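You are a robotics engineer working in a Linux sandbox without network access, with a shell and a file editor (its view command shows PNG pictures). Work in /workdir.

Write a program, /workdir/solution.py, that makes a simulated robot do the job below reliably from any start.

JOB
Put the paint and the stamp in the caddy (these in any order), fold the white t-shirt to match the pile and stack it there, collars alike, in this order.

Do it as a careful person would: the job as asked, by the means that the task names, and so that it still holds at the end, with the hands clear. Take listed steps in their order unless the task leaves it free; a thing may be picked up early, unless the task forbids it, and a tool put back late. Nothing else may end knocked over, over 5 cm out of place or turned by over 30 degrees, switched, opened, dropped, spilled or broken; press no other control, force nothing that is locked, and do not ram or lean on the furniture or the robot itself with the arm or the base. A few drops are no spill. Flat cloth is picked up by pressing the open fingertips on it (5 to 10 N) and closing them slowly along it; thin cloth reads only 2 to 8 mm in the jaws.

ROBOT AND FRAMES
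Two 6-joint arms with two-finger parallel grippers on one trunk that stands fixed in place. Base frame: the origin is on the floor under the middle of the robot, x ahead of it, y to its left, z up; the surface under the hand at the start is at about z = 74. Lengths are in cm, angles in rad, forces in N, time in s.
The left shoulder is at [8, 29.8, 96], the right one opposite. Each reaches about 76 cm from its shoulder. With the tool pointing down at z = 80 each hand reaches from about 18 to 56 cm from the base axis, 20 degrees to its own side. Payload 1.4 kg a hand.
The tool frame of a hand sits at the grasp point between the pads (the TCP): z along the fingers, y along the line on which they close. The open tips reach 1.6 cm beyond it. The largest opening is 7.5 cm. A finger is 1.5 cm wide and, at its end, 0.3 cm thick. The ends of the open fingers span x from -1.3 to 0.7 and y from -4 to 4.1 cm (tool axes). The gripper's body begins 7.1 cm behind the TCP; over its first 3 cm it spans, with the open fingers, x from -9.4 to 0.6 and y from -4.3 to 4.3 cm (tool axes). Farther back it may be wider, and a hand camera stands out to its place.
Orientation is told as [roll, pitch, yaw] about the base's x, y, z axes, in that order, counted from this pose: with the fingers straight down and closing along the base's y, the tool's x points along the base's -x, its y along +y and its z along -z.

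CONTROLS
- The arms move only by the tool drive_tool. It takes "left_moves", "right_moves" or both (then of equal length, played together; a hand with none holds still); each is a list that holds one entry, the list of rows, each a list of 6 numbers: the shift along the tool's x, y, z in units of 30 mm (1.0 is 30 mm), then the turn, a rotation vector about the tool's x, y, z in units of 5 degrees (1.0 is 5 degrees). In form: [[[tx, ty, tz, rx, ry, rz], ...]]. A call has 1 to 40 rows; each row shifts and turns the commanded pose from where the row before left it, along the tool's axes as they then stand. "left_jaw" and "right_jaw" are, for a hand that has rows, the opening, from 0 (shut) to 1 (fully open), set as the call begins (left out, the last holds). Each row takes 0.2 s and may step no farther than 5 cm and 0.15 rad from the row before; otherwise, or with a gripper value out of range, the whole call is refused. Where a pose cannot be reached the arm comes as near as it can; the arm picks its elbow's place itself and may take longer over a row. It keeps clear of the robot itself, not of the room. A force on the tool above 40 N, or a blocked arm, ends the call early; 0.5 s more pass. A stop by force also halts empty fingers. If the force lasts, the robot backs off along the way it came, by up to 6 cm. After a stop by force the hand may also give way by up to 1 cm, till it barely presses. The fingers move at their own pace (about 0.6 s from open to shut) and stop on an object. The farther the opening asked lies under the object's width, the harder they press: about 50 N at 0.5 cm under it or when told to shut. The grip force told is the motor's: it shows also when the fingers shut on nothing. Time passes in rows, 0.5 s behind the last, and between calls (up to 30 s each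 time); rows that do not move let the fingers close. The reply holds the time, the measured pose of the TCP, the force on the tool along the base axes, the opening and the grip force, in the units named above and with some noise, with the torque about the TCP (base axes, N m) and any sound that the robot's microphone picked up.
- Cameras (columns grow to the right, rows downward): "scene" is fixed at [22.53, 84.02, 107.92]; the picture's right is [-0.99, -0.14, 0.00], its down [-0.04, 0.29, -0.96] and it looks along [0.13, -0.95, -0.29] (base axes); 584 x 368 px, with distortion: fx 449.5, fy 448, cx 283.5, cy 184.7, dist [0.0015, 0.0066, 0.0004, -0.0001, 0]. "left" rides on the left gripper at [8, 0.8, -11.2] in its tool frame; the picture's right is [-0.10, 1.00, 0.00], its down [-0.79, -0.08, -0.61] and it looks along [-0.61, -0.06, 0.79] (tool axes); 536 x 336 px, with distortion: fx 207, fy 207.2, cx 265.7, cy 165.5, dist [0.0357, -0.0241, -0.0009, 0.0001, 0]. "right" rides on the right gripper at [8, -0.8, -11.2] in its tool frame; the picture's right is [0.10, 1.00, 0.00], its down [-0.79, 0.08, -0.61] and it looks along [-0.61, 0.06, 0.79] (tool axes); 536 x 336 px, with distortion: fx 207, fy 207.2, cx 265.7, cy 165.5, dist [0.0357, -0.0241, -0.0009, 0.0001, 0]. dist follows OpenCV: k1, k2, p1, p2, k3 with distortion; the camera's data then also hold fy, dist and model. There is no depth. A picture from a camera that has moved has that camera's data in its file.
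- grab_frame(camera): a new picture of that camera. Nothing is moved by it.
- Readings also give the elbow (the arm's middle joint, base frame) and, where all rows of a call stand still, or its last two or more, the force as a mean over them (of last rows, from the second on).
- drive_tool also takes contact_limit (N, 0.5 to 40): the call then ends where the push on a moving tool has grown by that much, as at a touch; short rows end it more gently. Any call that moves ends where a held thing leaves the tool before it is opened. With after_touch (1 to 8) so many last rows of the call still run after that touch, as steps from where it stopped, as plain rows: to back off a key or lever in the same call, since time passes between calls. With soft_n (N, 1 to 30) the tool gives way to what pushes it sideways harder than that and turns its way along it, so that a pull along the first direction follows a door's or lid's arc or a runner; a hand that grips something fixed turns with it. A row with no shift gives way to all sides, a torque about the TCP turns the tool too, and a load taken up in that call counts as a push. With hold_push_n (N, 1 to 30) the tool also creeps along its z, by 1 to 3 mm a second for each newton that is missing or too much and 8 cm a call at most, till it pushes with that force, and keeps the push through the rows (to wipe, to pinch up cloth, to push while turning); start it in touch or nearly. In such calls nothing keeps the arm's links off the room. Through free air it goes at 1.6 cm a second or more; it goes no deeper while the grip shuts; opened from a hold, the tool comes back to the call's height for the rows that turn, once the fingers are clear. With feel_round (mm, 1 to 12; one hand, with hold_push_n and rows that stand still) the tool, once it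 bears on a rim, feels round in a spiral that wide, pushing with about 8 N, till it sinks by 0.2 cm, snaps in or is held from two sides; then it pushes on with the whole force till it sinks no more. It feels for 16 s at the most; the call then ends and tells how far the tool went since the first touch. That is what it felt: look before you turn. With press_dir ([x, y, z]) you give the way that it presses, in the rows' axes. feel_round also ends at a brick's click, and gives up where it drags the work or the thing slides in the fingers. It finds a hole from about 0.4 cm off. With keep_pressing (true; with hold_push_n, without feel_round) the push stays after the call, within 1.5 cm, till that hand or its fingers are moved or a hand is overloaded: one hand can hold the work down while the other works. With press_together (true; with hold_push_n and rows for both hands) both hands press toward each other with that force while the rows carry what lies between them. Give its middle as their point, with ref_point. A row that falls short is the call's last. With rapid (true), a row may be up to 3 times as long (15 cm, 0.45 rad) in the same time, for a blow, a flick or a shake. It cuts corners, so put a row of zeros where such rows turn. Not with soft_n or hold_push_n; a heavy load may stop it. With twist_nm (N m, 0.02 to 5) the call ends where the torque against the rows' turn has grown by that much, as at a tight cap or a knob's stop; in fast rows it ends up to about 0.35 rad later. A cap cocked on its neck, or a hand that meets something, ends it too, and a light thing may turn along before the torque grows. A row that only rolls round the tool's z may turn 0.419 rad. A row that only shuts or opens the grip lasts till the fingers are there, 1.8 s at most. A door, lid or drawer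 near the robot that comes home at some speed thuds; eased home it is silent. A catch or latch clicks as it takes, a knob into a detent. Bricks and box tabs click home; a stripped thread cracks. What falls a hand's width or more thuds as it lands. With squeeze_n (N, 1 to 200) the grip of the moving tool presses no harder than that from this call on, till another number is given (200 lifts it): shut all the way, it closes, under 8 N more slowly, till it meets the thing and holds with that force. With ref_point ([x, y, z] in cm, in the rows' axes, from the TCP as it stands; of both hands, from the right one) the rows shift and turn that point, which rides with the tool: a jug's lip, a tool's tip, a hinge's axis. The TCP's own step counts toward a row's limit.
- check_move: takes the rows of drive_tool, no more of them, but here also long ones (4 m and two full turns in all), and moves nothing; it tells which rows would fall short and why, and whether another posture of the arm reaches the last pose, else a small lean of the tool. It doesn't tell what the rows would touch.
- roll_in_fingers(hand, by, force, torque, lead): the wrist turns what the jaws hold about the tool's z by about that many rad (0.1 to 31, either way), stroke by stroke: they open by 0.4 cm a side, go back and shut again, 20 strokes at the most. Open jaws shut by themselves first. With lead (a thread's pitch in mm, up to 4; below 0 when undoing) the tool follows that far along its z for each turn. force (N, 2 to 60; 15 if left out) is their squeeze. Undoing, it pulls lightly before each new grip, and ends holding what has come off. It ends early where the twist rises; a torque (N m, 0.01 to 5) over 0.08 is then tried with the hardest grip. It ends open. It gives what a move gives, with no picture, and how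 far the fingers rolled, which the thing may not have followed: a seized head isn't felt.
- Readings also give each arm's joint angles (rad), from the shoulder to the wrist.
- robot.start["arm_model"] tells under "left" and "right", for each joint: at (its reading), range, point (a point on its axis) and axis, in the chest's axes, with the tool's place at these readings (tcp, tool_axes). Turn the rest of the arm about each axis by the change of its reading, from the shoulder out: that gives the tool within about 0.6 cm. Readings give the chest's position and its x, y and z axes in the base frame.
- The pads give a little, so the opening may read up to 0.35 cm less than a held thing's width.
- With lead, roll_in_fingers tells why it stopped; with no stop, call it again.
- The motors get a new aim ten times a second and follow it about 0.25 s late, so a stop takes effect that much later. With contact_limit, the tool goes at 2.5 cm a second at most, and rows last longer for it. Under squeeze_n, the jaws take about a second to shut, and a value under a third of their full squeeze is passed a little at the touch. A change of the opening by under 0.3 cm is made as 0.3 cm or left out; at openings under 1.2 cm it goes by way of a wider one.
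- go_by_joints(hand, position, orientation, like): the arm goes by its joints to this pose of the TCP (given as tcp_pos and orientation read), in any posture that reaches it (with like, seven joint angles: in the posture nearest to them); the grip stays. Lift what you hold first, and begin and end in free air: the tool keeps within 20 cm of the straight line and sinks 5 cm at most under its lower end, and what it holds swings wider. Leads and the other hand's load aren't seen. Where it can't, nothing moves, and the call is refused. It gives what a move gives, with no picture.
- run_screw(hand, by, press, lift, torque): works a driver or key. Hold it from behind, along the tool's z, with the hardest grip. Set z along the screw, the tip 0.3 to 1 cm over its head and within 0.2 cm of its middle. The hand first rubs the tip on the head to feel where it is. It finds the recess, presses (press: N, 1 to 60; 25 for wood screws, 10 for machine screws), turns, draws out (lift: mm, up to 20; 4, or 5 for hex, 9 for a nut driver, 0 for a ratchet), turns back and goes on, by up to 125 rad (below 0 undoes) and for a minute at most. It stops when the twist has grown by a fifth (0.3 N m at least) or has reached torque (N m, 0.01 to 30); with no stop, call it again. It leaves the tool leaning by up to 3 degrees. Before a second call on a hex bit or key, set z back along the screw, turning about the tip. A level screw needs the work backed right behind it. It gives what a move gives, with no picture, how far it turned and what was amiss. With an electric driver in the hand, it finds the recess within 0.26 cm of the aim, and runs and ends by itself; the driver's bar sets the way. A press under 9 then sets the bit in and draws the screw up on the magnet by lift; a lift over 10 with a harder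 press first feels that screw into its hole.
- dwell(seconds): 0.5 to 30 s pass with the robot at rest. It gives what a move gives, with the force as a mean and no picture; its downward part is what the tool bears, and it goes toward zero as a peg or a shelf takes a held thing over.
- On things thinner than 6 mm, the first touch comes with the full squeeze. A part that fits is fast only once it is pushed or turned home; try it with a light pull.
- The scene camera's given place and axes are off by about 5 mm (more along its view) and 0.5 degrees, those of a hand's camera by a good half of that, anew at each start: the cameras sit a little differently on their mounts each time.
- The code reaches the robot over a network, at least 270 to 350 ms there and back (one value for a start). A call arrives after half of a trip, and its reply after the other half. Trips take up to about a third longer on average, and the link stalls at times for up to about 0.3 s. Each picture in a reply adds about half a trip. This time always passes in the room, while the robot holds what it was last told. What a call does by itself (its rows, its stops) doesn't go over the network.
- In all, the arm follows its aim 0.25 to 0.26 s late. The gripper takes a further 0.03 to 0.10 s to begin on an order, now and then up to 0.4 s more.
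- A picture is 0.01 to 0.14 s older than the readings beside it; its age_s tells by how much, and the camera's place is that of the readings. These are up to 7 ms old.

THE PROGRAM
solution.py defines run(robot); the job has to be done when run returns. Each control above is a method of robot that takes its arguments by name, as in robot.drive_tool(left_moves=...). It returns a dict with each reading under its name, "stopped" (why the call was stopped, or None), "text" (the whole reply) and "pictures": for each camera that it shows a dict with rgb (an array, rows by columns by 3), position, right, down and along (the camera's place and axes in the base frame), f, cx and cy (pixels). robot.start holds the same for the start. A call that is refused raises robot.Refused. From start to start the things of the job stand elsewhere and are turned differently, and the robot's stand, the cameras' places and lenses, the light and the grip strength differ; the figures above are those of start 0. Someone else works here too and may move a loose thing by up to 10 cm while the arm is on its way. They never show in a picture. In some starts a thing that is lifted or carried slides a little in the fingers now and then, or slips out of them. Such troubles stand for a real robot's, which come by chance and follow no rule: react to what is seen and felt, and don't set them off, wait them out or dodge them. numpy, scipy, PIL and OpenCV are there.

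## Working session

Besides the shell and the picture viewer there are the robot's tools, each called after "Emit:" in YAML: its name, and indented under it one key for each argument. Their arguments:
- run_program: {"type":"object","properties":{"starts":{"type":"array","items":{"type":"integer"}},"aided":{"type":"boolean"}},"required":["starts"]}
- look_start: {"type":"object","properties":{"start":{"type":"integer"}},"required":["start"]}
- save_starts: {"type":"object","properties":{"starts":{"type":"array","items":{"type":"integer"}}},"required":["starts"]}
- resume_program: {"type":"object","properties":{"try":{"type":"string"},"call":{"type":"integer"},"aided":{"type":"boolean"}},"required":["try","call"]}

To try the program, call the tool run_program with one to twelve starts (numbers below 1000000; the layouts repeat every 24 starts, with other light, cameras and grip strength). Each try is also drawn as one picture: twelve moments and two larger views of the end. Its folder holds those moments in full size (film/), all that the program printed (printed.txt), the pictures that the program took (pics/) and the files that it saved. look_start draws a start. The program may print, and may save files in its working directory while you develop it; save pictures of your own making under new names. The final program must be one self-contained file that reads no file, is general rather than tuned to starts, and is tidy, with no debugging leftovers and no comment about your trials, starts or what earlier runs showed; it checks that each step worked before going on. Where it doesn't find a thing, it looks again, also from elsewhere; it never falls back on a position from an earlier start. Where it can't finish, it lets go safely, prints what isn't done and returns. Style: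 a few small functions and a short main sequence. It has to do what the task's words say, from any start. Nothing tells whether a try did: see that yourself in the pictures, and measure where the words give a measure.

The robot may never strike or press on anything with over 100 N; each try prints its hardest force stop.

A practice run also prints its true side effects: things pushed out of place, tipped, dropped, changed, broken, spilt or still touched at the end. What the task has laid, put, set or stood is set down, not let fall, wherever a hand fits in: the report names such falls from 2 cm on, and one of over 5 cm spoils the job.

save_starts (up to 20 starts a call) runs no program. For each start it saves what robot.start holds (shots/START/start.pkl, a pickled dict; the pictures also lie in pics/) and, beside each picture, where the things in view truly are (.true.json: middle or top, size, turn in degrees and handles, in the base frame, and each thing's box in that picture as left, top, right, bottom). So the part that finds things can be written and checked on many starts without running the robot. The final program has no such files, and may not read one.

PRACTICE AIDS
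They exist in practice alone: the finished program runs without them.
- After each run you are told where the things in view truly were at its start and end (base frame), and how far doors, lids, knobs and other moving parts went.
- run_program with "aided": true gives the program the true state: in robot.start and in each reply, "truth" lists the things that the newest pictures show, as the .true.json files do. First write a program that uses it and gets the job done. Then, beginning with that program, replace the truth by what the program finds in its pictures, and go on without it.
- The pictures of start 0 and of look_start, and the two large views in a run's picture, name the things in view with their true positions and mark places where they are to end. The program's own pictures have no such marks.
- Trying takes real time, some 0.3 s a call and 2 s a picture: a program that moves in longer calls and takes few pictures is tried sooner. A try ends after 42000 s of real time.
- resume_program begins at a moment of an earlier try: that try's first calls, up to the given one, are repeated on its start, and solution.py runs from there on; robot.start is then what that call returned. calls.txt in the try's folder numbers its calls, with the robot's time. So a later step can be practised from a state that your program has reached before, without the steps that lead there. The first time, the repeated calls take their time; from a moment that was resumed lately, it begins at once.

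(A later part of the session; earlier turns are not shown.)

View /workdir/dev/v.png

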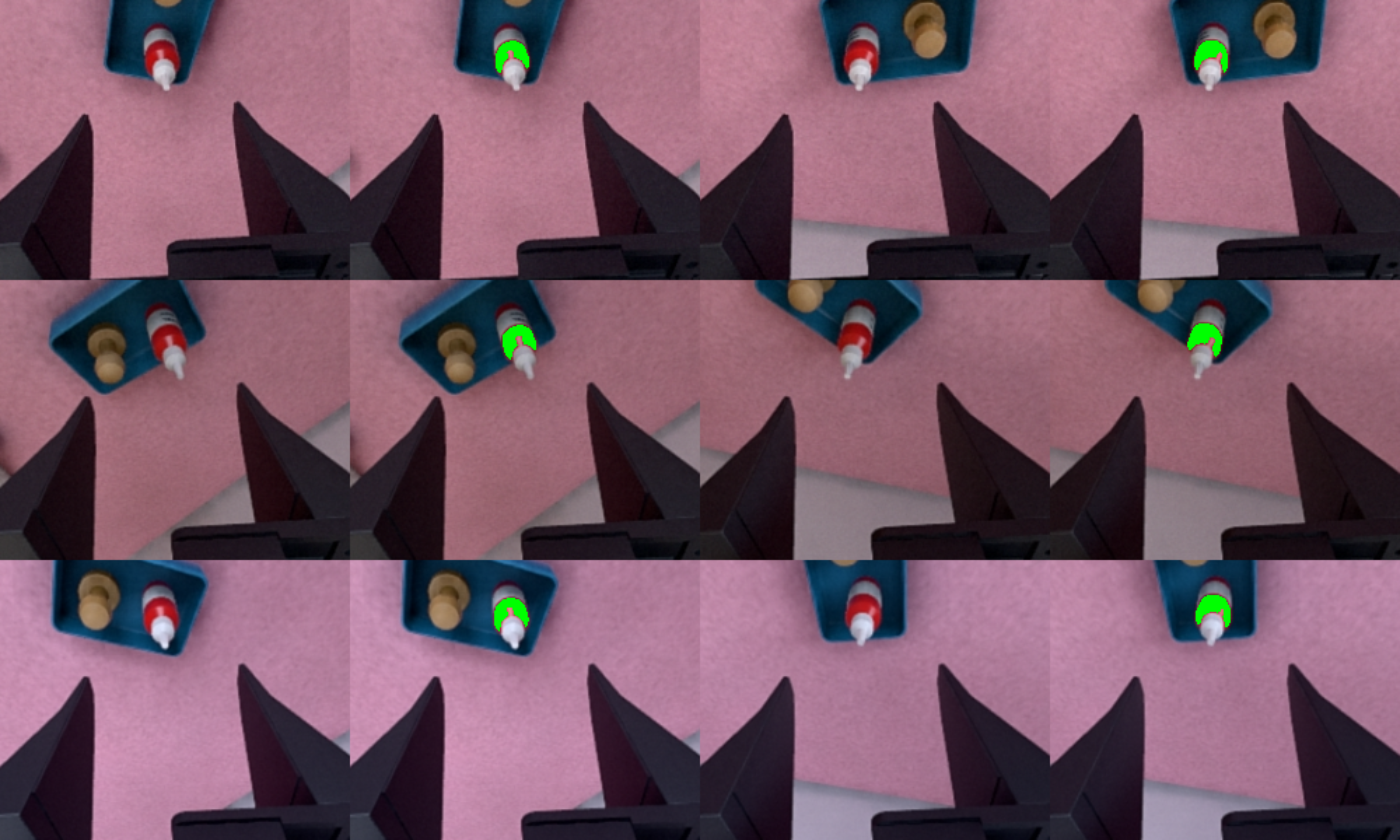

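```bash
cd /workdir/dev; grep -n -E "LIE|LENGTH|MISSED|PLAN|HALVED|plan_slide|spread|fold pinch|PACKET" ../runs/032_start26/log.txt | grep -v '^[0-9]*:#' | cut -c1-260; echo; awk '/HALVED/{f=1} f' ../runs/032_start26/log.txt | cut -c1-200 | head -40; tail -1 ../runs/032_start26/log.txt | cut -c1-100
```

```text
50:plan_slide (np.float64(0.22), 'left', array([40.64, 27.66, 77.4 ]), array([ 0.,  0., -1.]), array([19.48, 56.08, 77.4 ]), array([19.48, 56.08, 77.4 ]))
66:LIE 0 0.43 face False body False cuffs False -1
78:LENGTH 39.91506388171382
90:LENGTH 47.76048627264472
96:spread [30.  0.] 3.14 -1 0.2594777105801986
113:LIE 1 0.8 face False body False cuffs False -1
124:LENGTH 48.931110491230044
130:spread [30.  0.] 3.14 -1 0.2594777105801986
147:LIE 2 0.93 face False body False cuffs False -1
158:LENGTH 47.94802221907915
164:spread [30.  0.] 3.14 -1 0.2594777105801986
183:LIE 3 0.73 face True body False cuffs False -1
194:LENGTH 49.09082906756548
200:spread [30.  0.] 3.14 -1 0.2594777105801986
219:LIE 4 0.9 face True body False cuffs True 0.11
226:spread [66.  0.] 0.0 1.0 0.6339361299729654
247:LIE 5 0.9 face True body True cuffs True 0.14
249:PLAN side -1 held -1 collar 1 pile [ 44. -12.] crease [28. 22.] 3.316125578789226 [np.float64(3.755661705476722), np.float64(3.744779613726834), np.float64(2.534156044544327), np.float64(0.36229061262352324), np.int64(14), array([ 44., -12.])]
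263:HALVED [27.32 22.15] 3.370465856180783 depths [22.34 22.21 21.58] edges [-16.28  16.29] print 588 [-9.1  -0.46] area 771.1875
265:plan_slide (np.float64(0.35), 'right', array([ 47.82, -44.96,  79.87]), array([ 0.16,  0.11, -0.98]), array([ 43.33, -11.15,  79.87]), array([ 43.33, -11.15,  79.87]))
274:plan_slide (np.float64(0.35), 'right', array([ 41.22, -14.61,  79.87]), array([ 0.2 ,  0.04, -0.98]), array([ 44.28, -11.44,  79.87]), array([ 44.28, -11.44,  79.87]))
283:plan_slide (np.float64(0.35), 'right', array([ 41.36, -14.42,  79.87]), array([ 0.2 ,  0.04, -0.98]), array([ 44.29, -11.44,  79.87]), array([ 44.29, -11.44,  79.87]))
292:plan_slide (np.float64(0.35), 'right', array([ 41.48, -14.23,  79.87]), array([ 0.2 ,  0.03, -0.98]), array([ 44.3 , -11.45,  79.87]), array([ 44.3 , -11.45,  79.87]))
307:plan_slide (np.float64(0.35), 'right', array([ 41.71, -13.61,  79.87]), array([ 0.13, -0.15, -0.98]), array([ 48.02, -45.52,  79.87]), array([ 48.02, -45.52,  79.87]))
316:plan_slide (np.float64(0.35), 'right', array([ 45.38, -42.75,  79.87]), array([ 0.2 , -0.01, -0.98]), array([ 48.73, -45.08,  79.87]), array([ 48.73, -45.08,  79.87]))
325:plan_slide (np.float64(0.35), 'right', array([ 45.71, -42.99,  79.87]), array([ 0.2 , -0.01, -0.98]), array([ 48.72, -45.09,  79.87]), array([ 48.72, -45.09,  79.87]))
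334:plan_slide (np.float64(0.35), 'right', array([ 45.78, -43.14,  79.87]), array([ 0.2 , -0.  , -0.98]), array([ 48.74, -45.07,  79.87]), array([ 48.74, -45.07,  79.87]))
355:plan_slide (np.float64(0.17), 'left', array([20.26, 56.22, 77.5 ]), array([-0.04, -0.09, -1.  ]), array([22.63, 52.91, 77.5 ]), array([40.8 , 27.66, 77.5 ]))

HALVED [27.32 22.15] 3.370465856180783 depths [22.34 22.21 21.58] edges [-16.28  16.29] print 588 [-9.1  -0.46] area 771.1875
TRUTH h293 [[39.1, 41.4, 74.2], [46.7, 10.0, 74.1], [44.1, 5.0, 74.3], [38.7, 42.8, 74.1]] [49.7, 27.7, 74.2] 0.52 77.3 area 771.1875 {}
plan_slide (np.float64(0.35), 'right', array([ 47.82, -44.96,  79.87]), array([ 0.16,  0.11, -0.98]), array([ 43.33, -11.15,  79.87]), array([ 43.33, -11.15,  79.87]))
#294 t=609.1 w=3349 fold_and_stack/drag_pile/press_on/travel | l [ 29.78  34.12 100.04] F[1.7, 0.8, 0.5] o7.5 g0.0 | r [ 47.78 -45.38  83.85] F[4.1, -1.1, 0.7] o7.5 g0.0
#295 t=610.2 w=3350 e/fold_and_stack/drag_pile/press_on/move | r [ 47.78 -45.14  82.02] F[2.0, -0.9, 0.9] o7.5 g0.0
#296 t=612.1 w=3353 done/fold_and_stack/drag_pile/press_on | r [ 47.42 -44.95  79.35] F[1.8, -0.5, 4.7] o7.5 g0.0
#297 t=619.0 w=3366 done/fold_and_stack/drag_pile | r [ 42.64 -12.22  79.46] F[-2.1, -2.5, 4.5] o7.47 g0.0
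#298 t=620.1 w=3368 one/fold_and_stack/drag_pile/let_go/grip | r [ 42.64 -12.21  79.46] F[-1.9, -2.5, 4.8] o7.47 g0.0
#299 t=621.5 w=3371 one/fold_and_stack/drag_pile/let_go/move | r [ 42.43 -11.83  86.02] F[3.5, 0.7, -0.4] o7.5 g0.0
#300 t=623.5 w=3373 nd_stack/drag_pile/locate/look_at/travel | l [ 29.6   34.14 100.02] F[1.0, 0.0, 0.5] o7.5 g0.1 | r [ 44.61 -11.13  88.47] F[-7.2, -3.4, -1.3] o7.5 g0.1
#302 t=626.8 w=3377 nd_stack/drag_pile/locate/look_at/travel | l [ 29.6   34.14 100.02] F[1.7, 0.0, -0.2] o7.5 g0.0 | r [ 44.85 -11.42  88.66] F[-0.4, 0.0, -0.1] o7.5 g0.0
plan_slide (np.float64(0.35), 'right', array([ 41.22, -14.61,  79.87]), array([ 0.2 ,  0.04, -0.98]), array([ 44.28, -11.44,  79.87]), array([ 44.28, -11.44,  79.87]))
#304 t=630.4 w=3381 fold_and_stack/drag_pile/press_on/travel | l [ 29.59  34.15 100.02] F[0.8, -0.4, 1.3] o7.5 g0.1 | r [ 41.2  -14.31  83.48] F[0.3, 0.2, 0.9] o7.5 g0.1
#305 t=631.5 w=3382 e/fold_and_stack/drag_pile/press_on/move | r [ 41.1  -14.43  81.75] F[-1.1, -0.6, 0.5] o7.5 g0.0
#306 t=633.4 w=3385 done/fold_and_stack/drag_pile/press_on | r [ 40.88 -14.51  79.46] F[1.2, -0.6, 2.9] o7.5 g0.1
#307 t=636.0 w=3390 done/fold_and_stack/drag_pile | r [ 42.43 -13.27  79.37] F[-2.3, -3.1, 4.1] o7.5 g0.2
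#308 t=637.0 w=3392 one/fold_and_stack/drag_pile/let_go/grip | r [ 42.45 -13.23  79.37] F[-2.1, -2.6, 6.1] o7.5 g0.0
#309 t=638.4 w=3395 one/fold_and_stack/drag_pile/let_go/move | r [ 43.14 -12.48  85.84] F[-0.6, -1.2, -1.0] o7.5 g0.0
#310 t=640.5 w=3397 nd_stack/drag_pile/locate/look_at/travel | l [ 29.58  34.15 100.01] F[0.9, 0.4, 0.2] o7.5 g0.0 | r [ 45.05 -10.92  88.49] F[-7.6, -3.5, -0.7] o7.5 g0.1
#312 t=643.7 w=3401 nd_stack/drag_pile/locate/look_at/travel | l [ 29.58  34.12 100.02] F[1.0, 0.1, 0.6] o7.5 g0.0 | r [ 45.17 -11.21  88.66] F[4.0, 2.2, 1.6] o7.5 g0.0
plan_slide (np.float64(0.35), 'right', array([ 41.36, -14.42,  79.87]), array([ 0.2 ,  0.04, -0.98]), array([ 44.29, -11.44,  79.87]), array([ 44.29, -11.44,  79.87]))
#314 t=647.4 w=3405 fold_and_stack/drag_pile/press_on/travel | l [ 29.59  34.09 100.02] F[0.5, 0.8, -1.0] o7.5 g0.1 | r [ 41.59 -14.01  83.42] F[1.3, 0.0, 1.7] o7.5 g0.0
#315 t=648.4 w=3406 e/fold_and_stack/drag_pile/press_on/move | r [ 41.35 -14.17  81.88] F[-0.3, 0.5, 0.1] o7.5 g0.0
#316 t=650.2 w=3408 done/fold_and_stack/drag_pile/press_on | r [ 41.18 -14.34  79.28] F[1.1, 0.5, 5.6] o7.5 g0.1
#317 t=652.9 w=3414 done/fold_and_stack/drag_pile | r [ 42.65 -13.11  79.33] F[-2.5, -2.3, 5.6] o7.5 g0.1
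#318 t=654.0 w=3416 one/fold_and_stack/drag_pile/let_go/grip | r [ 42.67 -13.07  79.34] F[-2.5, -3.4, 6.7] o7.5 g0.1
#319 t=655.4 w=3419 one/fold_and_stack/drag_pile/let_go/move | r [ 43.31 -12.46  85.86] F[-0.8, -1.0, -1.6] o7.5 g0.0
#320 t=657.5 w=3421 nd_stack/drag_pile/locate/look_at/travel | l [ 29.64  34.12 100.02] F[0.5, 0.2, 0.3] o7.5 g0.2 | r [ 45.05 -10.87  88.44] F[-1.8, 0.4, 0.0] o7.5 g0.0
#322 t=660.8 w=3424 nd_stack/drag_pile/locate/look_at/travel | l [ 29.64  34.15 100.02] F[0.5, 0.3, -0.7] o7.5 g0.1 | r [ 45.02 -11.16  88.58] F[-4.8, -2.2, -0.4] o7.5 g0.1
plan_slide (np.float64(0.35), 'right', array([ 41.48, -14.23,  79.87]), array([ 0.2 ,  0.03, -0.98]), array([ 44.3 , -11.45,  79.87]), array([ 44.3 , -11.45,  79.87]))
#324 t=664.4 w=3429 fold_and_stack/drag_pile/press_on/travel | l [ 29.64  34.16 100.02] F[-0.7, 0.7, 0.9] o7.5 g0.0 | r [ 41.71 -13.94  83.43] F[-0.3, 1.1, 2.6] o7.5 g0.1
#325 t=665.5 w=3430 e/fold_and_stack/drag_pile/press_on/move | r [ 41.44 -13.98  81.85] F[-2.8, -0.7, 1.3] o7.5 g0.1
#326 t=667.4 w=3432 done/fold_and_stack/drag_pile/press_on | r [ 41.4  -14.12  79.39] F[1.5, 0.3, 2.7] o7.5 g0.0
#327 t=670.0 w=3437 done/fold_and_stack/drag_pile | r [ 42.87 -12.99  79.32] F[-2.7, -4.3, 5.4] o7.5 g0.1
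#328 t=671.0 w=3439 one/fold_and_stack/drag_pile/let_go/grip | r [ 42.87 -12.99  79.33] F[-3.0, -3.7, 5.8] o7.5 g0.0
#329 t=672.5 w=3442 one/fold_and_stack/drag_pile/let_go/move | r [ 43.41 -12.49  85.89] F[-0.3, -0.3, -1.5] o7.5 g0.0
#330 t=674.5 w=3444 nd_stack/drag_pile/locate/look_at/travel | l [ 29.64  34.15 100.02] F[0.2, -0.6, 0.9] o7.5 g0.1 | r [ 45.04 -10.94  88.44] F[-8.0, -3.2, -1.8] o7.5 g0.1
#332 t=677.7 w=3448 nd_stack/drag_pile/locate/look_at/travel | l [ 29.64  34.15 100.02] F[0.8, 0.0, 0.4] o7.5 g0.0 | r [ 45.06 -11.32  88.54] F[2.7, 1.9, 0.8] o7.5 g0.2
#334 t=679.6 w=3451 done/put_down/let_go/grip | l [ 29.68  34.2  100.  ] F[0.9, 0.2, 0.6] o3.5 g0.1
#335 t=681.2 w=3452 done/put_down/let_go/move | l [ 29.62  34.17 107.78] F[-2.3, 0.3, -3.7] o3.5 g0.1
#416 t=823.6 w=3673 travel | l [ 29.86  34.05 100.01] F[2.9, -0.6, 1.5] o7.47 g0.0 | r [ 25.65 -43.7
```

View /workdir/runs/032_start26/film.png

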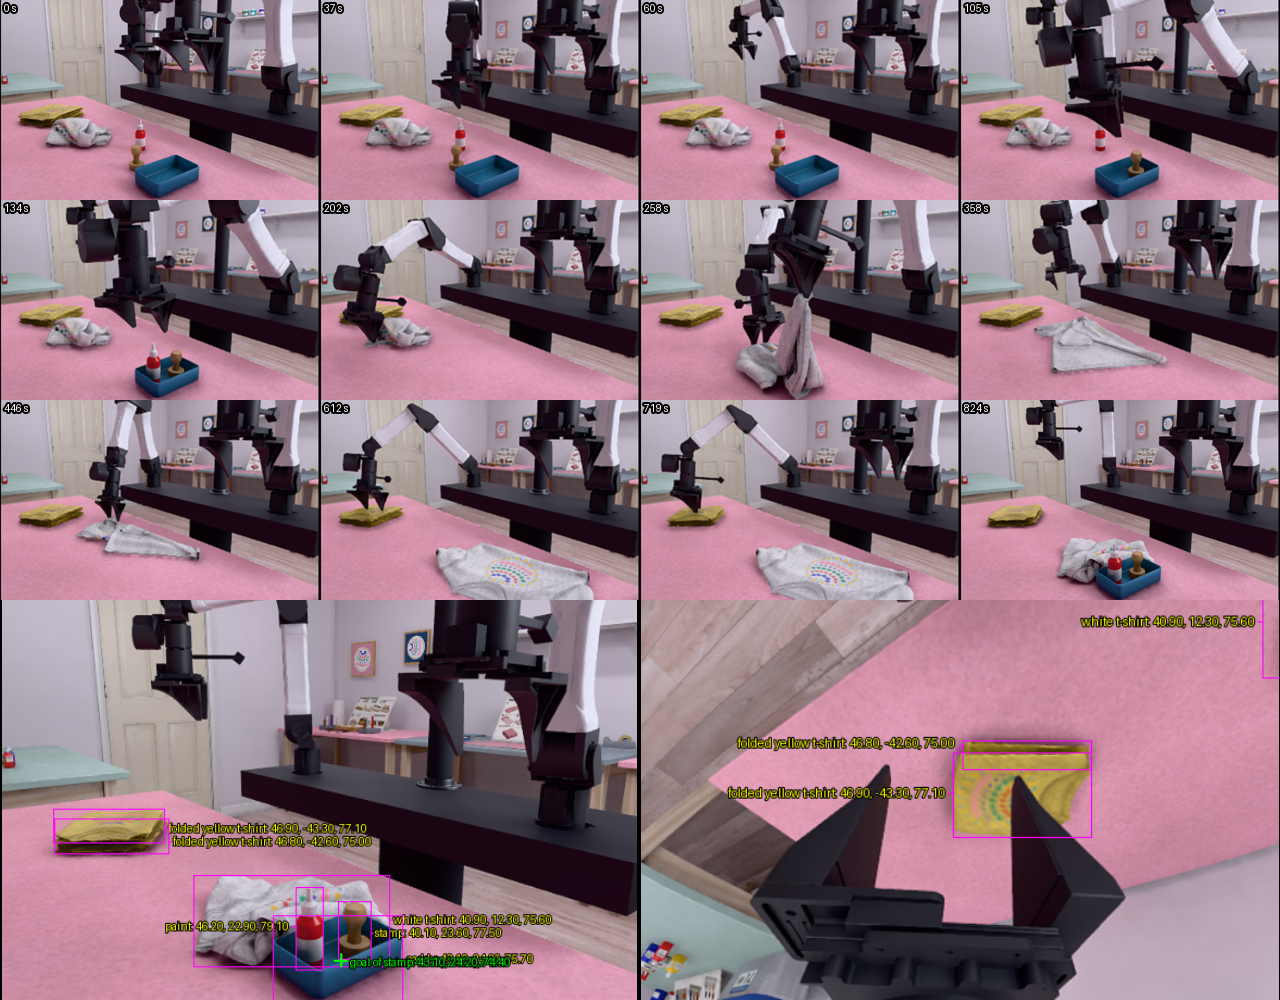

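```bash
cd /workdir/dev; for s in 30 38 44; do echo == $s; grep -E "^(LIE|LENGTH|MISSED|PLAN|HALVED|spread|gap)" ../runs/032_start$s/log.txt | awk '/^LIE/{printf "\n%s |",$0; next} /^LENGTH/{printf " L%.0f",$2; next} /^gap/{g=$3; next} /^spread/{printf " %s",substr($0,1,26); next} {printf " [%s]",substr($0,1,50)}'; echo; done; cat mont2.py
```

```text
== 30

LIE 0 0.44 face True body False cuffs False -1 | L41 L43 spread [30.  6.] 3.14 -1 0
LIE 1 0.78 face False body False cuffs False -1 | L46 L46 spread [30.  6.] 3.14 -1 0
LIE 2 0.87 face False body False cuffs False -1 | L49 spread [30.  6.] 3.14 -1 0
LIE 3 0.92 face False body False cuffs False -1 | L49 spread [30.  6.] 3.14 -1 0
LIE 4 0.94 face False body False cuffs False -1 | L52 spread [30.  6.] 3.14 -1 0
LIE 5 0.87 face False body False cuffs False -1 | L49 spread [30.  6.] 3.14 -1 0
LIE 6 0.91 face False body False cuffs False -1 | L51 spread [30.  6.] 3.14 -1 0
LIE 7 0.88 face False body False cuffs False -1 | L52 spread [30.  6.] 3.14 -1 0
LIE 8 0.91 face False body False cuffs False -1 | L50 spread [30.  6.] 3.14 -1 0
LIE 9 0.89 face False body False cuffs False -1 | L52 spread [30.  6.] 3.14 -1 0
LIE 10 0.87 face False body False cuffs False -1 | [MISSED the right hand fell short]
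LIE 11 0.86 face False body False cuffs False -1 | [MISSED the right hand fell short]
LIE 12 0.86 face False body False cuffs False -1 | L51 spread [30.  6.] 3.14 -1 0
LIE 13 0.9 face False body False cuffs False -1 | L50 spread [30.  6.] 3.14 -1 0
LIE 14 0.9 face False body False cuffs False -1 | L51 spread [30.  6.] 3.14 -1 0
LIE 15 0.88 face False body False cuffs False -1 | L52 spread [30.  6.] 3.14 -1 0
== 38

LIE 0 0.43 face False body False cuffs False -1 | L41 L44 spread [30. -4.] 3.14 -1 0
LIE 1 0.95 face False body False cuffs False -1 | L43 L54 spread [30. -4.] 3.14 -1 0
LIE 2 0.85 face False body False cuffs False -1 | L52 spread [30. -4.] 3.14 -1 0
LIE 3 0.81 face True body False cuffs False -1 | L52 spread [30. -4.] 3.14 -1 0
LIE 4 0.83 face False body False cuffs False -1 | L52 spread [30. -4.] 3.14 -1 0
LIE 5 0.83 face True body False cuffs False -1 | L48 spread [30. -4.] 3.14 -1 0
LIE 6 0.76 face False body False cuffs False -1 | L48 spread [30. -4.] 3.14 -1 0
LIE 7 0.79 face False body False cuffs False -1 | L46 L46 spread [30. -4.] 3.14 -1 0
LIE 8 0.85 face False body False cuffs False -1 | L50 spread [30. -4.] 3.14 -1 0
LIE 9 0.89 face True body False cuffs True 0.41 | spread [66. -4.] 0.0 1.0 0
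LIE 10 0.88 face False body False cuffs True 0.14 | spread [66. -4.] 0.0 1.0 0
LIE 11 0.96 face False body True cuffs True 0.12 | spread [32. -6.] 3.14 -1.0
LIE 12 0.87 face False body True cuffs True 0.39 | spread [66. -4.] 0.0 1.0 0
LIE 13 0.93 face False body True cuffs True 0.11 | L52 spread [30. -4.] 3.14 -1 0
LIE 14 0.87 face False body True cuffs True 0.4 | spread [66. -4.] 0.0 1.0 0
LIE 15 0.94 face False body True cuffs True 0.13 | spread [32. -6.] 3.14 -1.0
== 44

LIE 0 0.43 face False body False cuffs False -1 | L40 L48 spread [64.  0.] 0.0 1 0.5
LIE 1 0.81 face False body False cuffs False -1 | L45 L37 L49 spread [64.  0.] 0.0 1 0.5
LIE 2 0.89 face False body False cuffs False -1 | L50 spread [64.  0.] 0.0 1 0.5
LIE 3 0.86 face False body False cuffs True 0.18 | spread [32. 18.] 2.97 -1.0
LIE 4 0.75 face True body False cuffs False -1 | L48 spread [64.  0.] 0.0 1 0.5
LIE 5 0.84 face False body False cuffs False -1 | L49 spread [64.  0.] 0.0 1 0.5
LIE 6 0.85 face False body False cuffs True 0.11 | spread [32. 18.] 2.97 -1.0
LIE 7 0.85 face True body False cuffs False -1 | L48 spread [64.  0.] 0.0 1 0.5
LIE 8 0.76 face False body False cuffs False -1 | L50 spread [64.  0.] 0.0 1 0.5
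LIE 9 0.81 face False body False cuffs False -1 | L51 spread [64.  0.] 0.0 1 0.5
LIE 10 0.81 face False body False cuffs False -1 | L47 spread [64.  0.] 0.0 1 0.5
LIE 11 0.92 face False body False cuffs True 0.15 | spread [66.  0.] 0.0 1.0 0
LIE 12 0.67 face False body False cuffs False -1 | L46 L42 spread [64.  0.] 0.0 1 0.5
LIE 13 0.88 face False body True cuffs True 0.16 | spread [32. 18.] 2.97 -1.0
LIE 14 0.84 face False body False cuffs False -1 | L48 spread [64.  0.] 0.0 1 0.5
LIE 15 0.82 face False body False cuffs False -1 | L49 spread [64.  0.] 0.0 1 0.5
import cv2,glob,sys,numpy as np
F=sorted(glob.glob(sys.argv[1])); n=int(sys.argv[2]); T=[cv2.imread(f) for f in F]; T+=[0*T[0]]*(-len(T)%n)
im=np.vstack([np.hstack(T[i:i+n]) for i in range(0,len(T),n)]); s=float(sys.argv[3]) if len(sys.argv)>3 else 1
cv2.imwrite('/workdir/dev/v.png',cv2.resize(im,None,fx=s,fy=s,interpolation=cv2.INTER_AREA))
```

```bash
cd /workdir/dev; cat > mo.py <<'E'
import cv2,glob,sys,re,numpy as np
# mo.py cols scale glob... : pictures in call order, cropped round their middle
n=int(sys.argv[1]); s=float(sys.argv[2]); T=[]
for g in sys.argv[3:]:
    for f in sorted(glob.glob('/workdir/runs/'+g),key=lambda f:(f.split('/')[3],int(re.findall(r'\d+',f.split('/')[-1])[0]))):
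        im=cv2.imread(f)
        if im.shape[0]==im.shape[1]: im=im[28:-28,28:-28].copy()
        cv2.putText(im,f.split('start')[1][:-4],(3,14),0,.5,(255,255,255),1); T.append(im)
T+=[0*T[0]]*(-len(T)%n)
cv2.imwrite('/workdir/dev/v.png',cv2.resize(np.vstack([np.hstack(T[i:i+n]) for i in range(0,len(T),n)]),None,fx=s,fy=s,interpolation=cv2.INTER_AREA))
E
python3 mo.py 6 0.95 '032_start30/o*.png' '032_start26/o*.png'
```

```text
(no output)
```

View /workdir/dev/v.png

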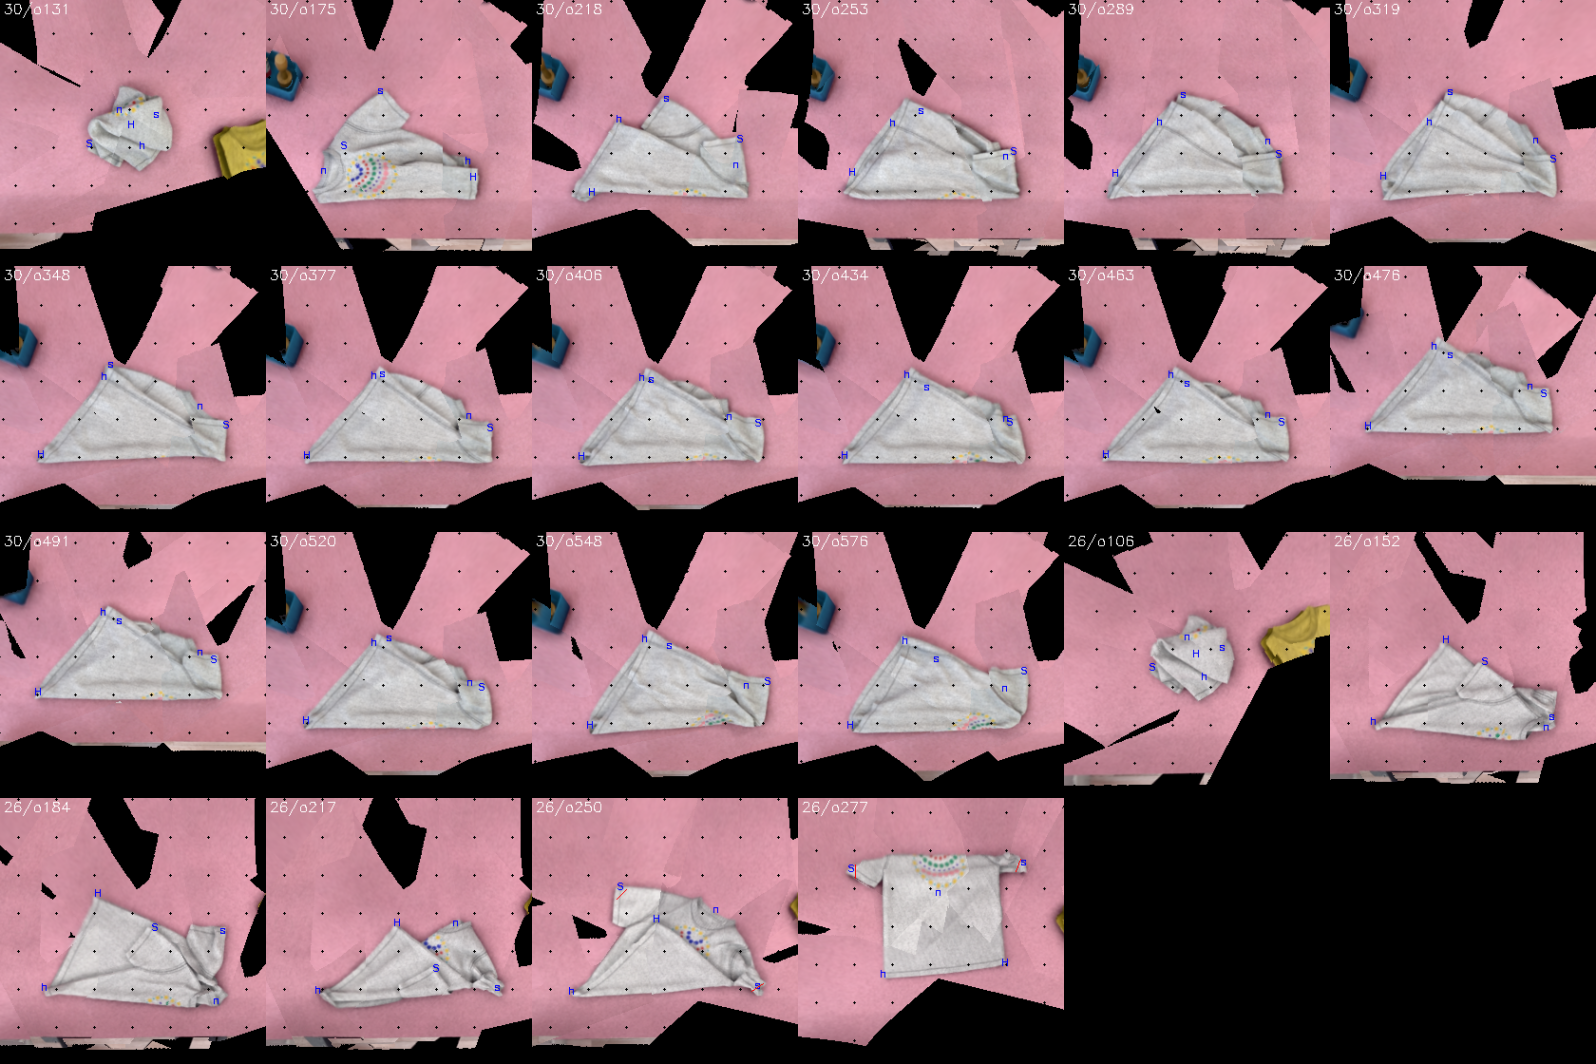

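```bash
cd /workdir/dev; python3 mo.py 6 0.95 '032_start38/o*.png' '032_start35/o*.png'; cp v.png v1.png; python3 mo.py 6 0.95 '032_start44/o*.png' '032_start39/o*.png' '032_start46/o*.png'
```

```text
(no output)
```

View /workdir/dev/v1.png

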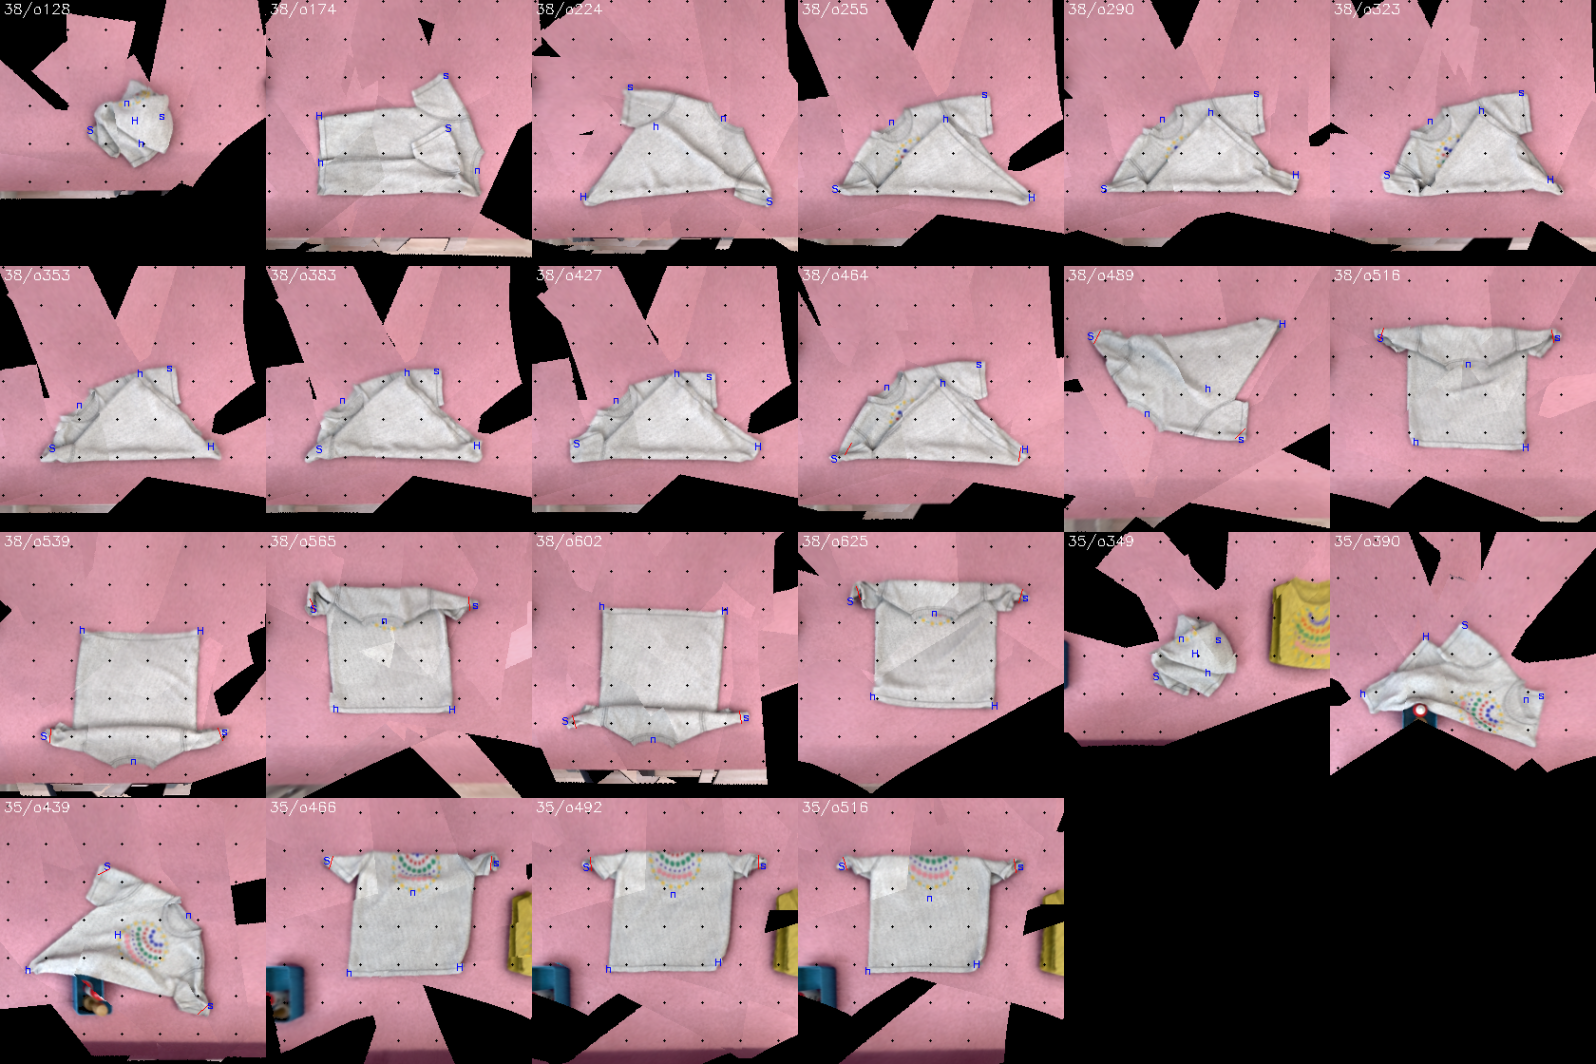

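View /workdir/dev/v.png

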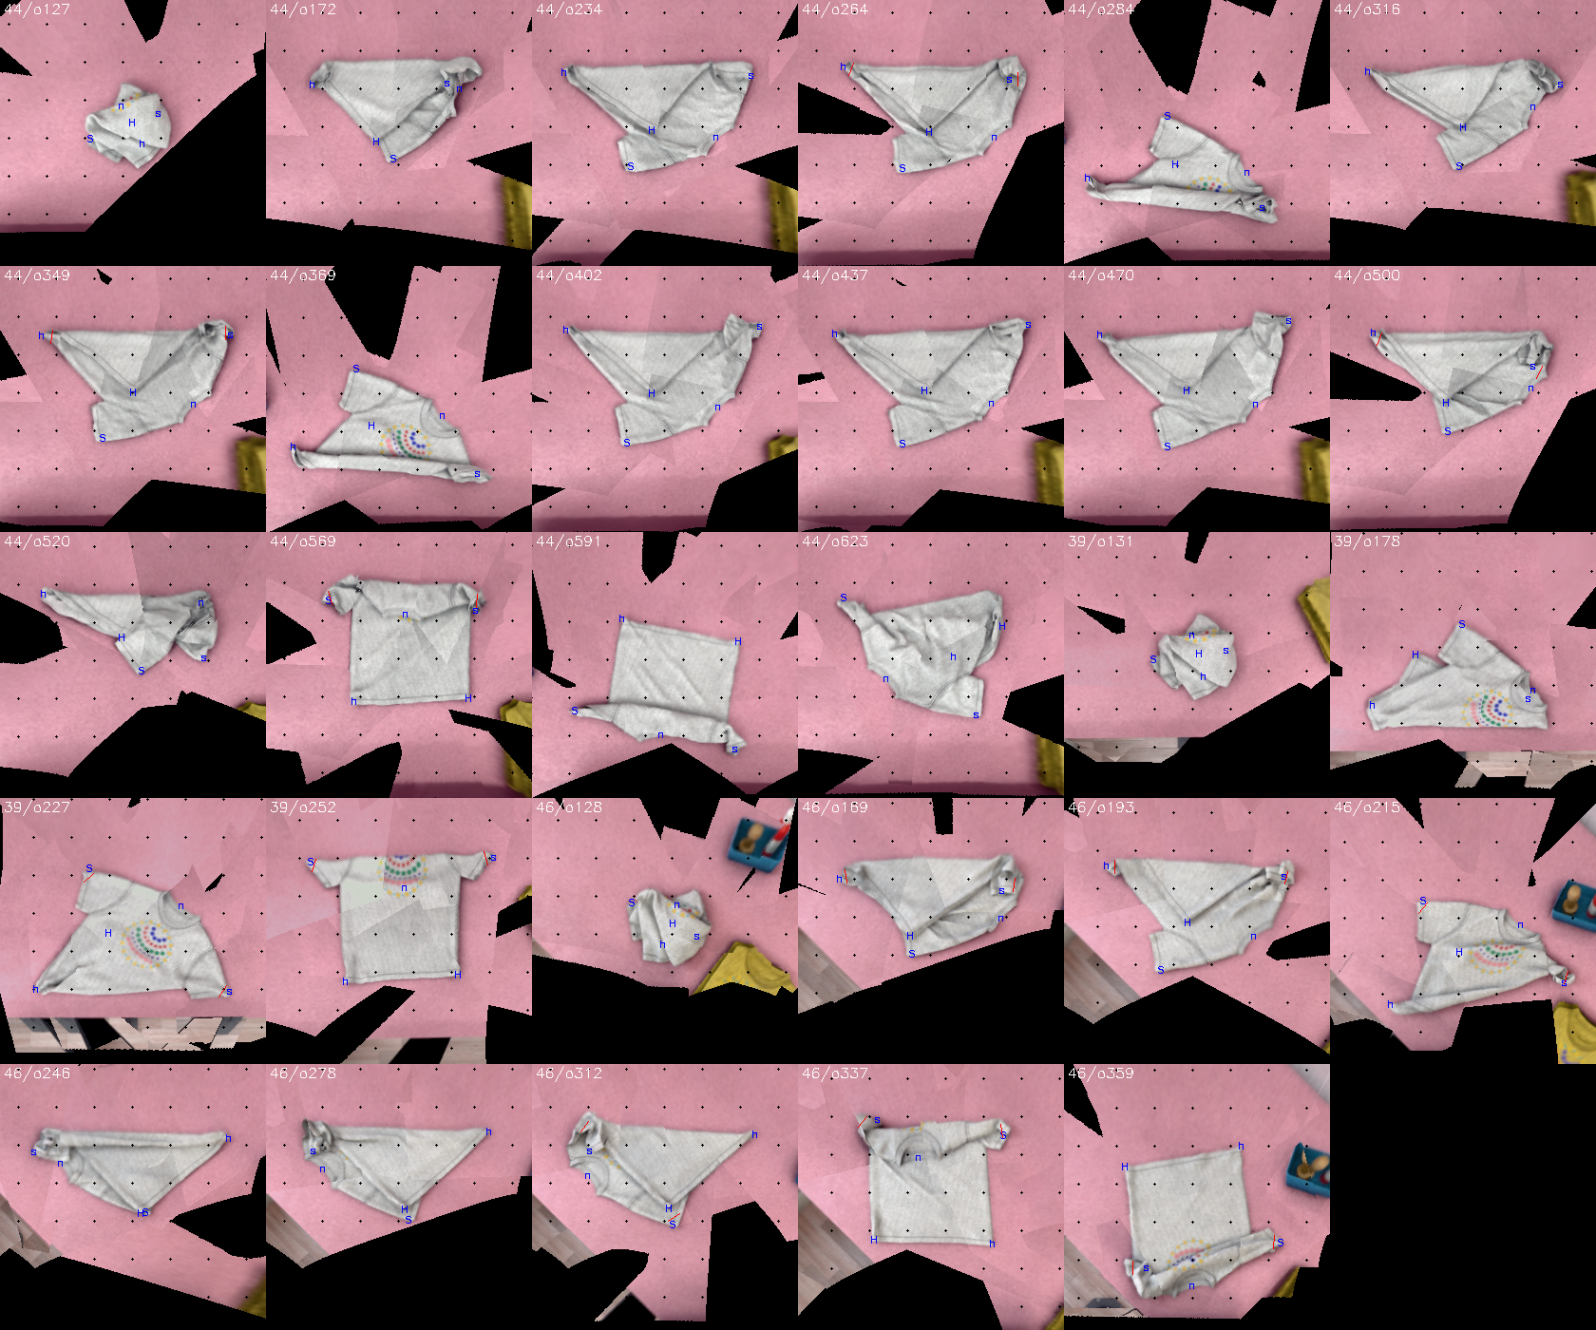

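```bash
cd /workdir/dev; sed -n 183,264p ../runs/032_start26/log.txt | grep -v TRUTH | sed -E 's/F\[[^]]*\]//g; s/ g[0-9.]+//g; s/ +/ /g' | cut -c1-140
```

```text
LIE 3 0.73 face True body False cuffs False -1
#218 t=442.9 w=2332 agonal/take_corner/pinch/press_on/travel | l [29.87 34.16 99.89] o7.47 | r [ 29.59 -26.25 79.48] o3.5
#219 t=443.9 w=2334 diagonal/take_corner/pinch/press_on/move | r [ 29.58 -26.22 77.76] o3.5
#220 t=445.7 w=2347 y_by_diagonal/take_corner/pinch/press_on | r [ 29.4 -26.2 75.59] o3.5
#221 t=447.6 w=2366 t/lay_by_diagonal/take_corner/pinch/grip | r [ 29.26 -26.07 75.57] o0.28
#222 t=449.1 w=2380 t/lay_by_diagonal/take_corner/pinch/move | r [ 29.23 -26.01 77.88] o0.28
#223 t=450.3 w=2392 pen_out/lay_by_diagonal/take_tail/travel | l [29.7 34.15 99.92] o7.47
#224 t=456.6 w=2460 out/lay_by_diagonal/take_tail/sweep/move | r [ 37.08 10.4 130.91] o0.28
#225 t=460.6 w=2499 out/lay_by_diagonal/take_tail/sweep/move | r [ 49.66 -21.19 97.09] o0.28
#226 t=463.1 w=2522 pen_out/lay_by_diagonal/take_tail/travel | l [39.25 5.54 93.68] o7.47
LENGTH 49.09082906756548
#228 t=465.6 w=2547 diagonal/take_tail/pinch/press_on/travel | l [37.67 4.38 78.94] o3.47
#229 t=466.6 w=2556 y_diagonal/take_tail/pinch/press_on/move | l [37.77 4.2 78.13] o3.47
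#230 t=468.4 w=2574 lay_by_diagonal/take_tail/pinch/press_on | l [37.51 4.29 76.04] o3.45
#231 t=470.3 w=2593 out/lay_by_diagonal/take_tail/pinch/grip | l [36.98 4.18 75.98] o0.3
#232 t=472.1 w=2613 out/lay_by_diagonal/take_tail/pinch/move | l [37.15 4.27 77.64] o0.3
spread [30. 0.] 3.14 -1 0.2594777105801986
#233 t=478.4 w=2679 lay_by_diagonal/spread/lay/sweep/move | l [ 65.13 19.54 109.84] o0.3 | r [ 65.65 -19.71 109.04] o0.28
gap 39.0 38.37111472226032
#234 t=479.8 w=2692 lay_by_diagonal/spread/lay/sweep/move | l [ 65.4 21.21 109.28] o0.3 | r [ 65.56 -21.12 110.24] o0.28
gap 42.5 41.52042353823851
#235 t=481.2 w=2705 lay_by_diagonal/spread/lay/sweep/move | l [ 65.25 22.89 110.27] o0.3 | r [ 65.74 -22.86 109.26] o0.28
gap 46.0 45.03102900222722
#236 t=482.7 w=2717 lay_by_diagonal/spread/lay/sweep/move | l [ 65.46 24.39 109.63] o0.3 | r [ 65.68 -24.29 109.39] o0.28
gap 49.5 47.9958292386122
#237 t=484.0 w=2728 lay_by_diagonal/spread/lay/sweep/move | l [ 65.51 25.53 109.39] o0.3 | r [ 65.63 -25.52 109.16] o0.28
gap 53.0 50.383645064608594
#238 t=489.5 w=2778 lay_by_diagonal/spread/lay/sweep/move | l [30.02 25.35 76.76] o0.3 | r [ 29.98 -24.87 76.56] o0.28
#239 t=490.8 w=2789 n_out/lay_by_diagonal/spread/let_go/grip | l [29.86 25.6 76.74] o3.5 | r [ 29.44 -25.33 76.41] o3.47
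#240 t=492.2 w=2798 n_out/lay_by_diagonal/spread/let_go/move | l [29.74 25.65 84.53] o3.5 | r [ 29.46 -25.05 84.03] o3.47
#241 t=494.9 w=2800 ack/open_out/find_shirt/see_shirt/travel | l [ 29.65 34.2 100.03] o3.5 | r [40.52 -4.07 96.89] o7.47
#243 t=496.6 w=2802 ack/open_out/find_shirt/see_shirt/travel | l [ 29.67 34.22 100.03] o3.5 | r [37.53 -7.18 92.44] o7.47
#245 t=500.4 w=2806 ack/open_out/find_shirt/see_shirt/travel | l [32.89 22.29 91.68] o7.5 | r [ 25.82 -43.79 99.85] o7.47
#247 t=503.4 w=2810 ack/open_out/find_shirt/see_shirt/travel | l [29.87 34.16 99.67] o7.5 | r [ 37. -16.84 91.99] o7.47
#249 t=506.5 w=2813 ack/open_out/find_shirt/see_shirt/travel | l [48.1 15.54 96.41] o7.5 | r [ 25.76 -43.59 100.01] o7.47
LIE 4 0.9 face True body False cuffs True 0.11
#251 t=511.1 w=2819 out/lay_by_sleeves/pinch/press_on/travel | l [54.75 10.85 79.72] o3.5 | r [ 29.98 -24.81 79.49] o3.47
#252 t=512.2 w=2821 n_out/lay_by_sleeves/pinch/press_on/move | l [54.79 10.91 78.03] o3.5 | r [ 29.76 -24.87 77.8 ] o3.47
#253 t=514.0 w=2833 k/open_out/lay_by_sleeves/pinch/press_on | l [54.63 10.82 76.12] o3.47 | r [ 29.6 -24.97 75.58] o3.45
#254 t=515.8 w=2852 stack/open_out/lay_by_sleeves/pinch/grip | l [54.51 10.87 76.06] o0.28 | r [ 29.5 -24.84 75.55] o0.3
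#255 t=517.5 w=2873 stack/open_out/lay_by_sleeves/pinch/move | l [54.31 10.91 77.68] o0.28 | r [ 29.85 -24.78 77.96] o0.3
spread [66. 0.] 0.0 1.0 0.6339361299729654
#256 t=522.7 w=2923 lay_by_sleeves/spread/lay/sweep/move | l [ 24.96 20.07 113.2 ] o0.28 | r [ 24.9 -20.32 112.99] o0.3
gap 40.0 40.05333018503761
#257 t=524.0 w=2935 lay_by_sleeves/spread/lay/sweep/move | l [ 24.81 21.63 113.16] o0.28 | r [ 24.86 -21.66 113.26] o0.3
gap 43.5 43.023621058515566
#258 t=525.3 w=2948 lay_by_sleeves/spread/lay/sweep/move | l [ 24.81 22.91 113.29] o0.28 | r [ 24.75 -22.99 113.29] o0.3
gap 47.0 45.698297743899275
#259 t=526.6 w=2963 lay_by_sleeves/spread/lay/sweep/move | l [ 24.71 24.01 113.45] o0.28 | r [ 24.65 -24.08 113.39] o0.3
gap 50.5 47.94186792214977
#260 t=528.0 w=2978 lay_by_sleeves/spread/lay/sweep/move | l [ 24.63 24.82 113.8 ] o0.28 | r [ 24.14 -24.7 113.65] o0.3
gap 54.0 49.332301480343666
#261 t=533.9 w=3038 lay_by_sleeves/spread/lay/sweep/move | l [65.05 23.15 77.35] o0.28 | r [ 64.61 -23.18 76.9 ] o0.3
#262 t=535.2 w=3051 en_out/lay_by_sleeves/spread/let_go/grip | l [65.09 24.18 76.94] o3.47 | r [ 64.94 -24.35 76.81] o3.5
#263 t=536.7 w=3063 en_out/lay_by_sleeves/spread/let_go/move | l [64.99 23.98 84.49] o3.47 | r [ 64.86 -24.27 84.23] o3.5
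#264 t=539.7 w=3066 ack/open_out/find_shirt/see_shirt/travel | l [ 29.91 33.86 100.09] o3.47 | r [42.26 -4.73 95.91] o7.5
#266 t=543.5 w=3070 ack/open_out/find_shirt/see_shirt/travel | l [53.08 6.73 93.47] o7.47 | r [ 25.86 -44.04 100.16] o7.5
#268 t=547.4 w=3075 ack/open_out/find_shirt/see_shirt/travel | l [29.84 34.16 99.87] o7.47 | r [ 57.17 -19.14 94.81] o7.5
#270 t=550.8 w=3078 ack/open_out/find_shirt/see_shirt/travel | l [29.74 34.17 99.88] o7.47 | r [ 42.41 -15.84 91.91] o7.5
#272 t=554.2 w=3082 ack/open_out/find_shirt/see_shirt/travel | l [50.47 18.31 96.02] o7.47 | r [ 25.85 -43.86 100.02] o7.5
#274 t=557.6 w=3086 ack/open_out/find_shirt/see_shirt/travel | l [56.29 4.06 93.35] o7.47 | r [ 25.66 -43.73 100.02] o7.5
#276 t=561.1 w=3090 ack/open_out/find_shirt/see_shirt/travel | l [29.76 34.13 99.73] o7.47 | r [ 55.46 -24.55 95.98] o7.5
LIE 5 0.9 face True body True cuffs True 0.14
PLAN side -1 held -1 collar 1 pile [ 44. -12.] crease [28. 22.] 3.316125578789226 [np.float64(3.755661705476722), np.float64(3.7447796137268
#278 t=569.1 w=3100 stack/fold_in_half/pinch/press_on/travel | l [57.79 12.56 79.47] o3.56 | r [ 58.86 -17.9 79.72] o3.59
#279 t=570.1 w=3102 d_stack/fold_in_half/pinch/press_on/move | l [57.76 12.51 77.8 ] o3.56 | r [ 58.89 -17.79 77.85] o3.59
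#280 t=572.5 w=3117 ld_and_stack/fold_in_half/pinch/press_on | l [57.57 12.34 75.91] o3.59 | r [ 58.64 -17.77 75.53] o3.59
#281 t=578.3 w=3178 e/fold_and_stack/fold_in_half/pinch/grip | l [57.48 12.14 75.92] o0.35 | r [ 58.33 -17.55 75.52] o0.25
#282 t=580.1 w=3198 e/fold_and_stack/fold_in_half/pinch/move | l [57.44 12.26 77.34] o0.32 | r [ 58.34 -17.79 77.16] o0.25
#283 t=583.2 w=3225 _stack/fold_in_half/lift_line/sweep/move | l [56.93 12.23 99.7 ] o0.32 | r [ 58.08 -17.86 99.92] o0.25
#284 t=587.7 w=3261 ld_and_stack/fold_in_half/lay/sweep/move | l [ 51.56 41.04 100.9 ] o0.32 | r [ 55.69 11.04 100.19] o0.25
#285 t=593.0 w=3309 ld_and_stack/fold_in_half/lay/sweep/move | l [26.17 36.95 76.89] o0.32 | r [31.15 7.43 76.82] o0.25
#286 t=594.3 w=3323 /fold_and_stack/fold_in_half/let_go/grip | l [25.94 36.88 76.89] o2.44 | r [30.73 7.09 76.5 ] o2.46
#287 t=595.9 w=3334 /fold_and_stack/fold_in_half/let_go/move | l [25.83 36.85 84.83] o2.44 | r [30.69 6.82 83.92] o2.46
#288 t=600.4 w=3339 old_and_stack/fold_line/see_shirt/travel | l [40.37 23.63 92.38] o7.5 | r [ 25.91 -43.8 99.89] o2.46
#290 t=602.4 w=3341 old_and_stack/fold_line/see_shirt/travel | l [36.09 32.77 91.56] o7.5 | r [ 25.68 -43.79 99.89] o2.46
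#292 t=605.1 w=3344 old_and_stack/fold_line/see_shirt/travel | l [42.9 9.92 97.21] o7.5 | r [ 25.7 -43.77 99.89] o2.46
HALVED [27.32 22.15] 3.370465856180783 depths [22.34 22.21 21.58] edges [-16.28 16.29] print 588 [-9.1 -0.46] area 771.1875
```

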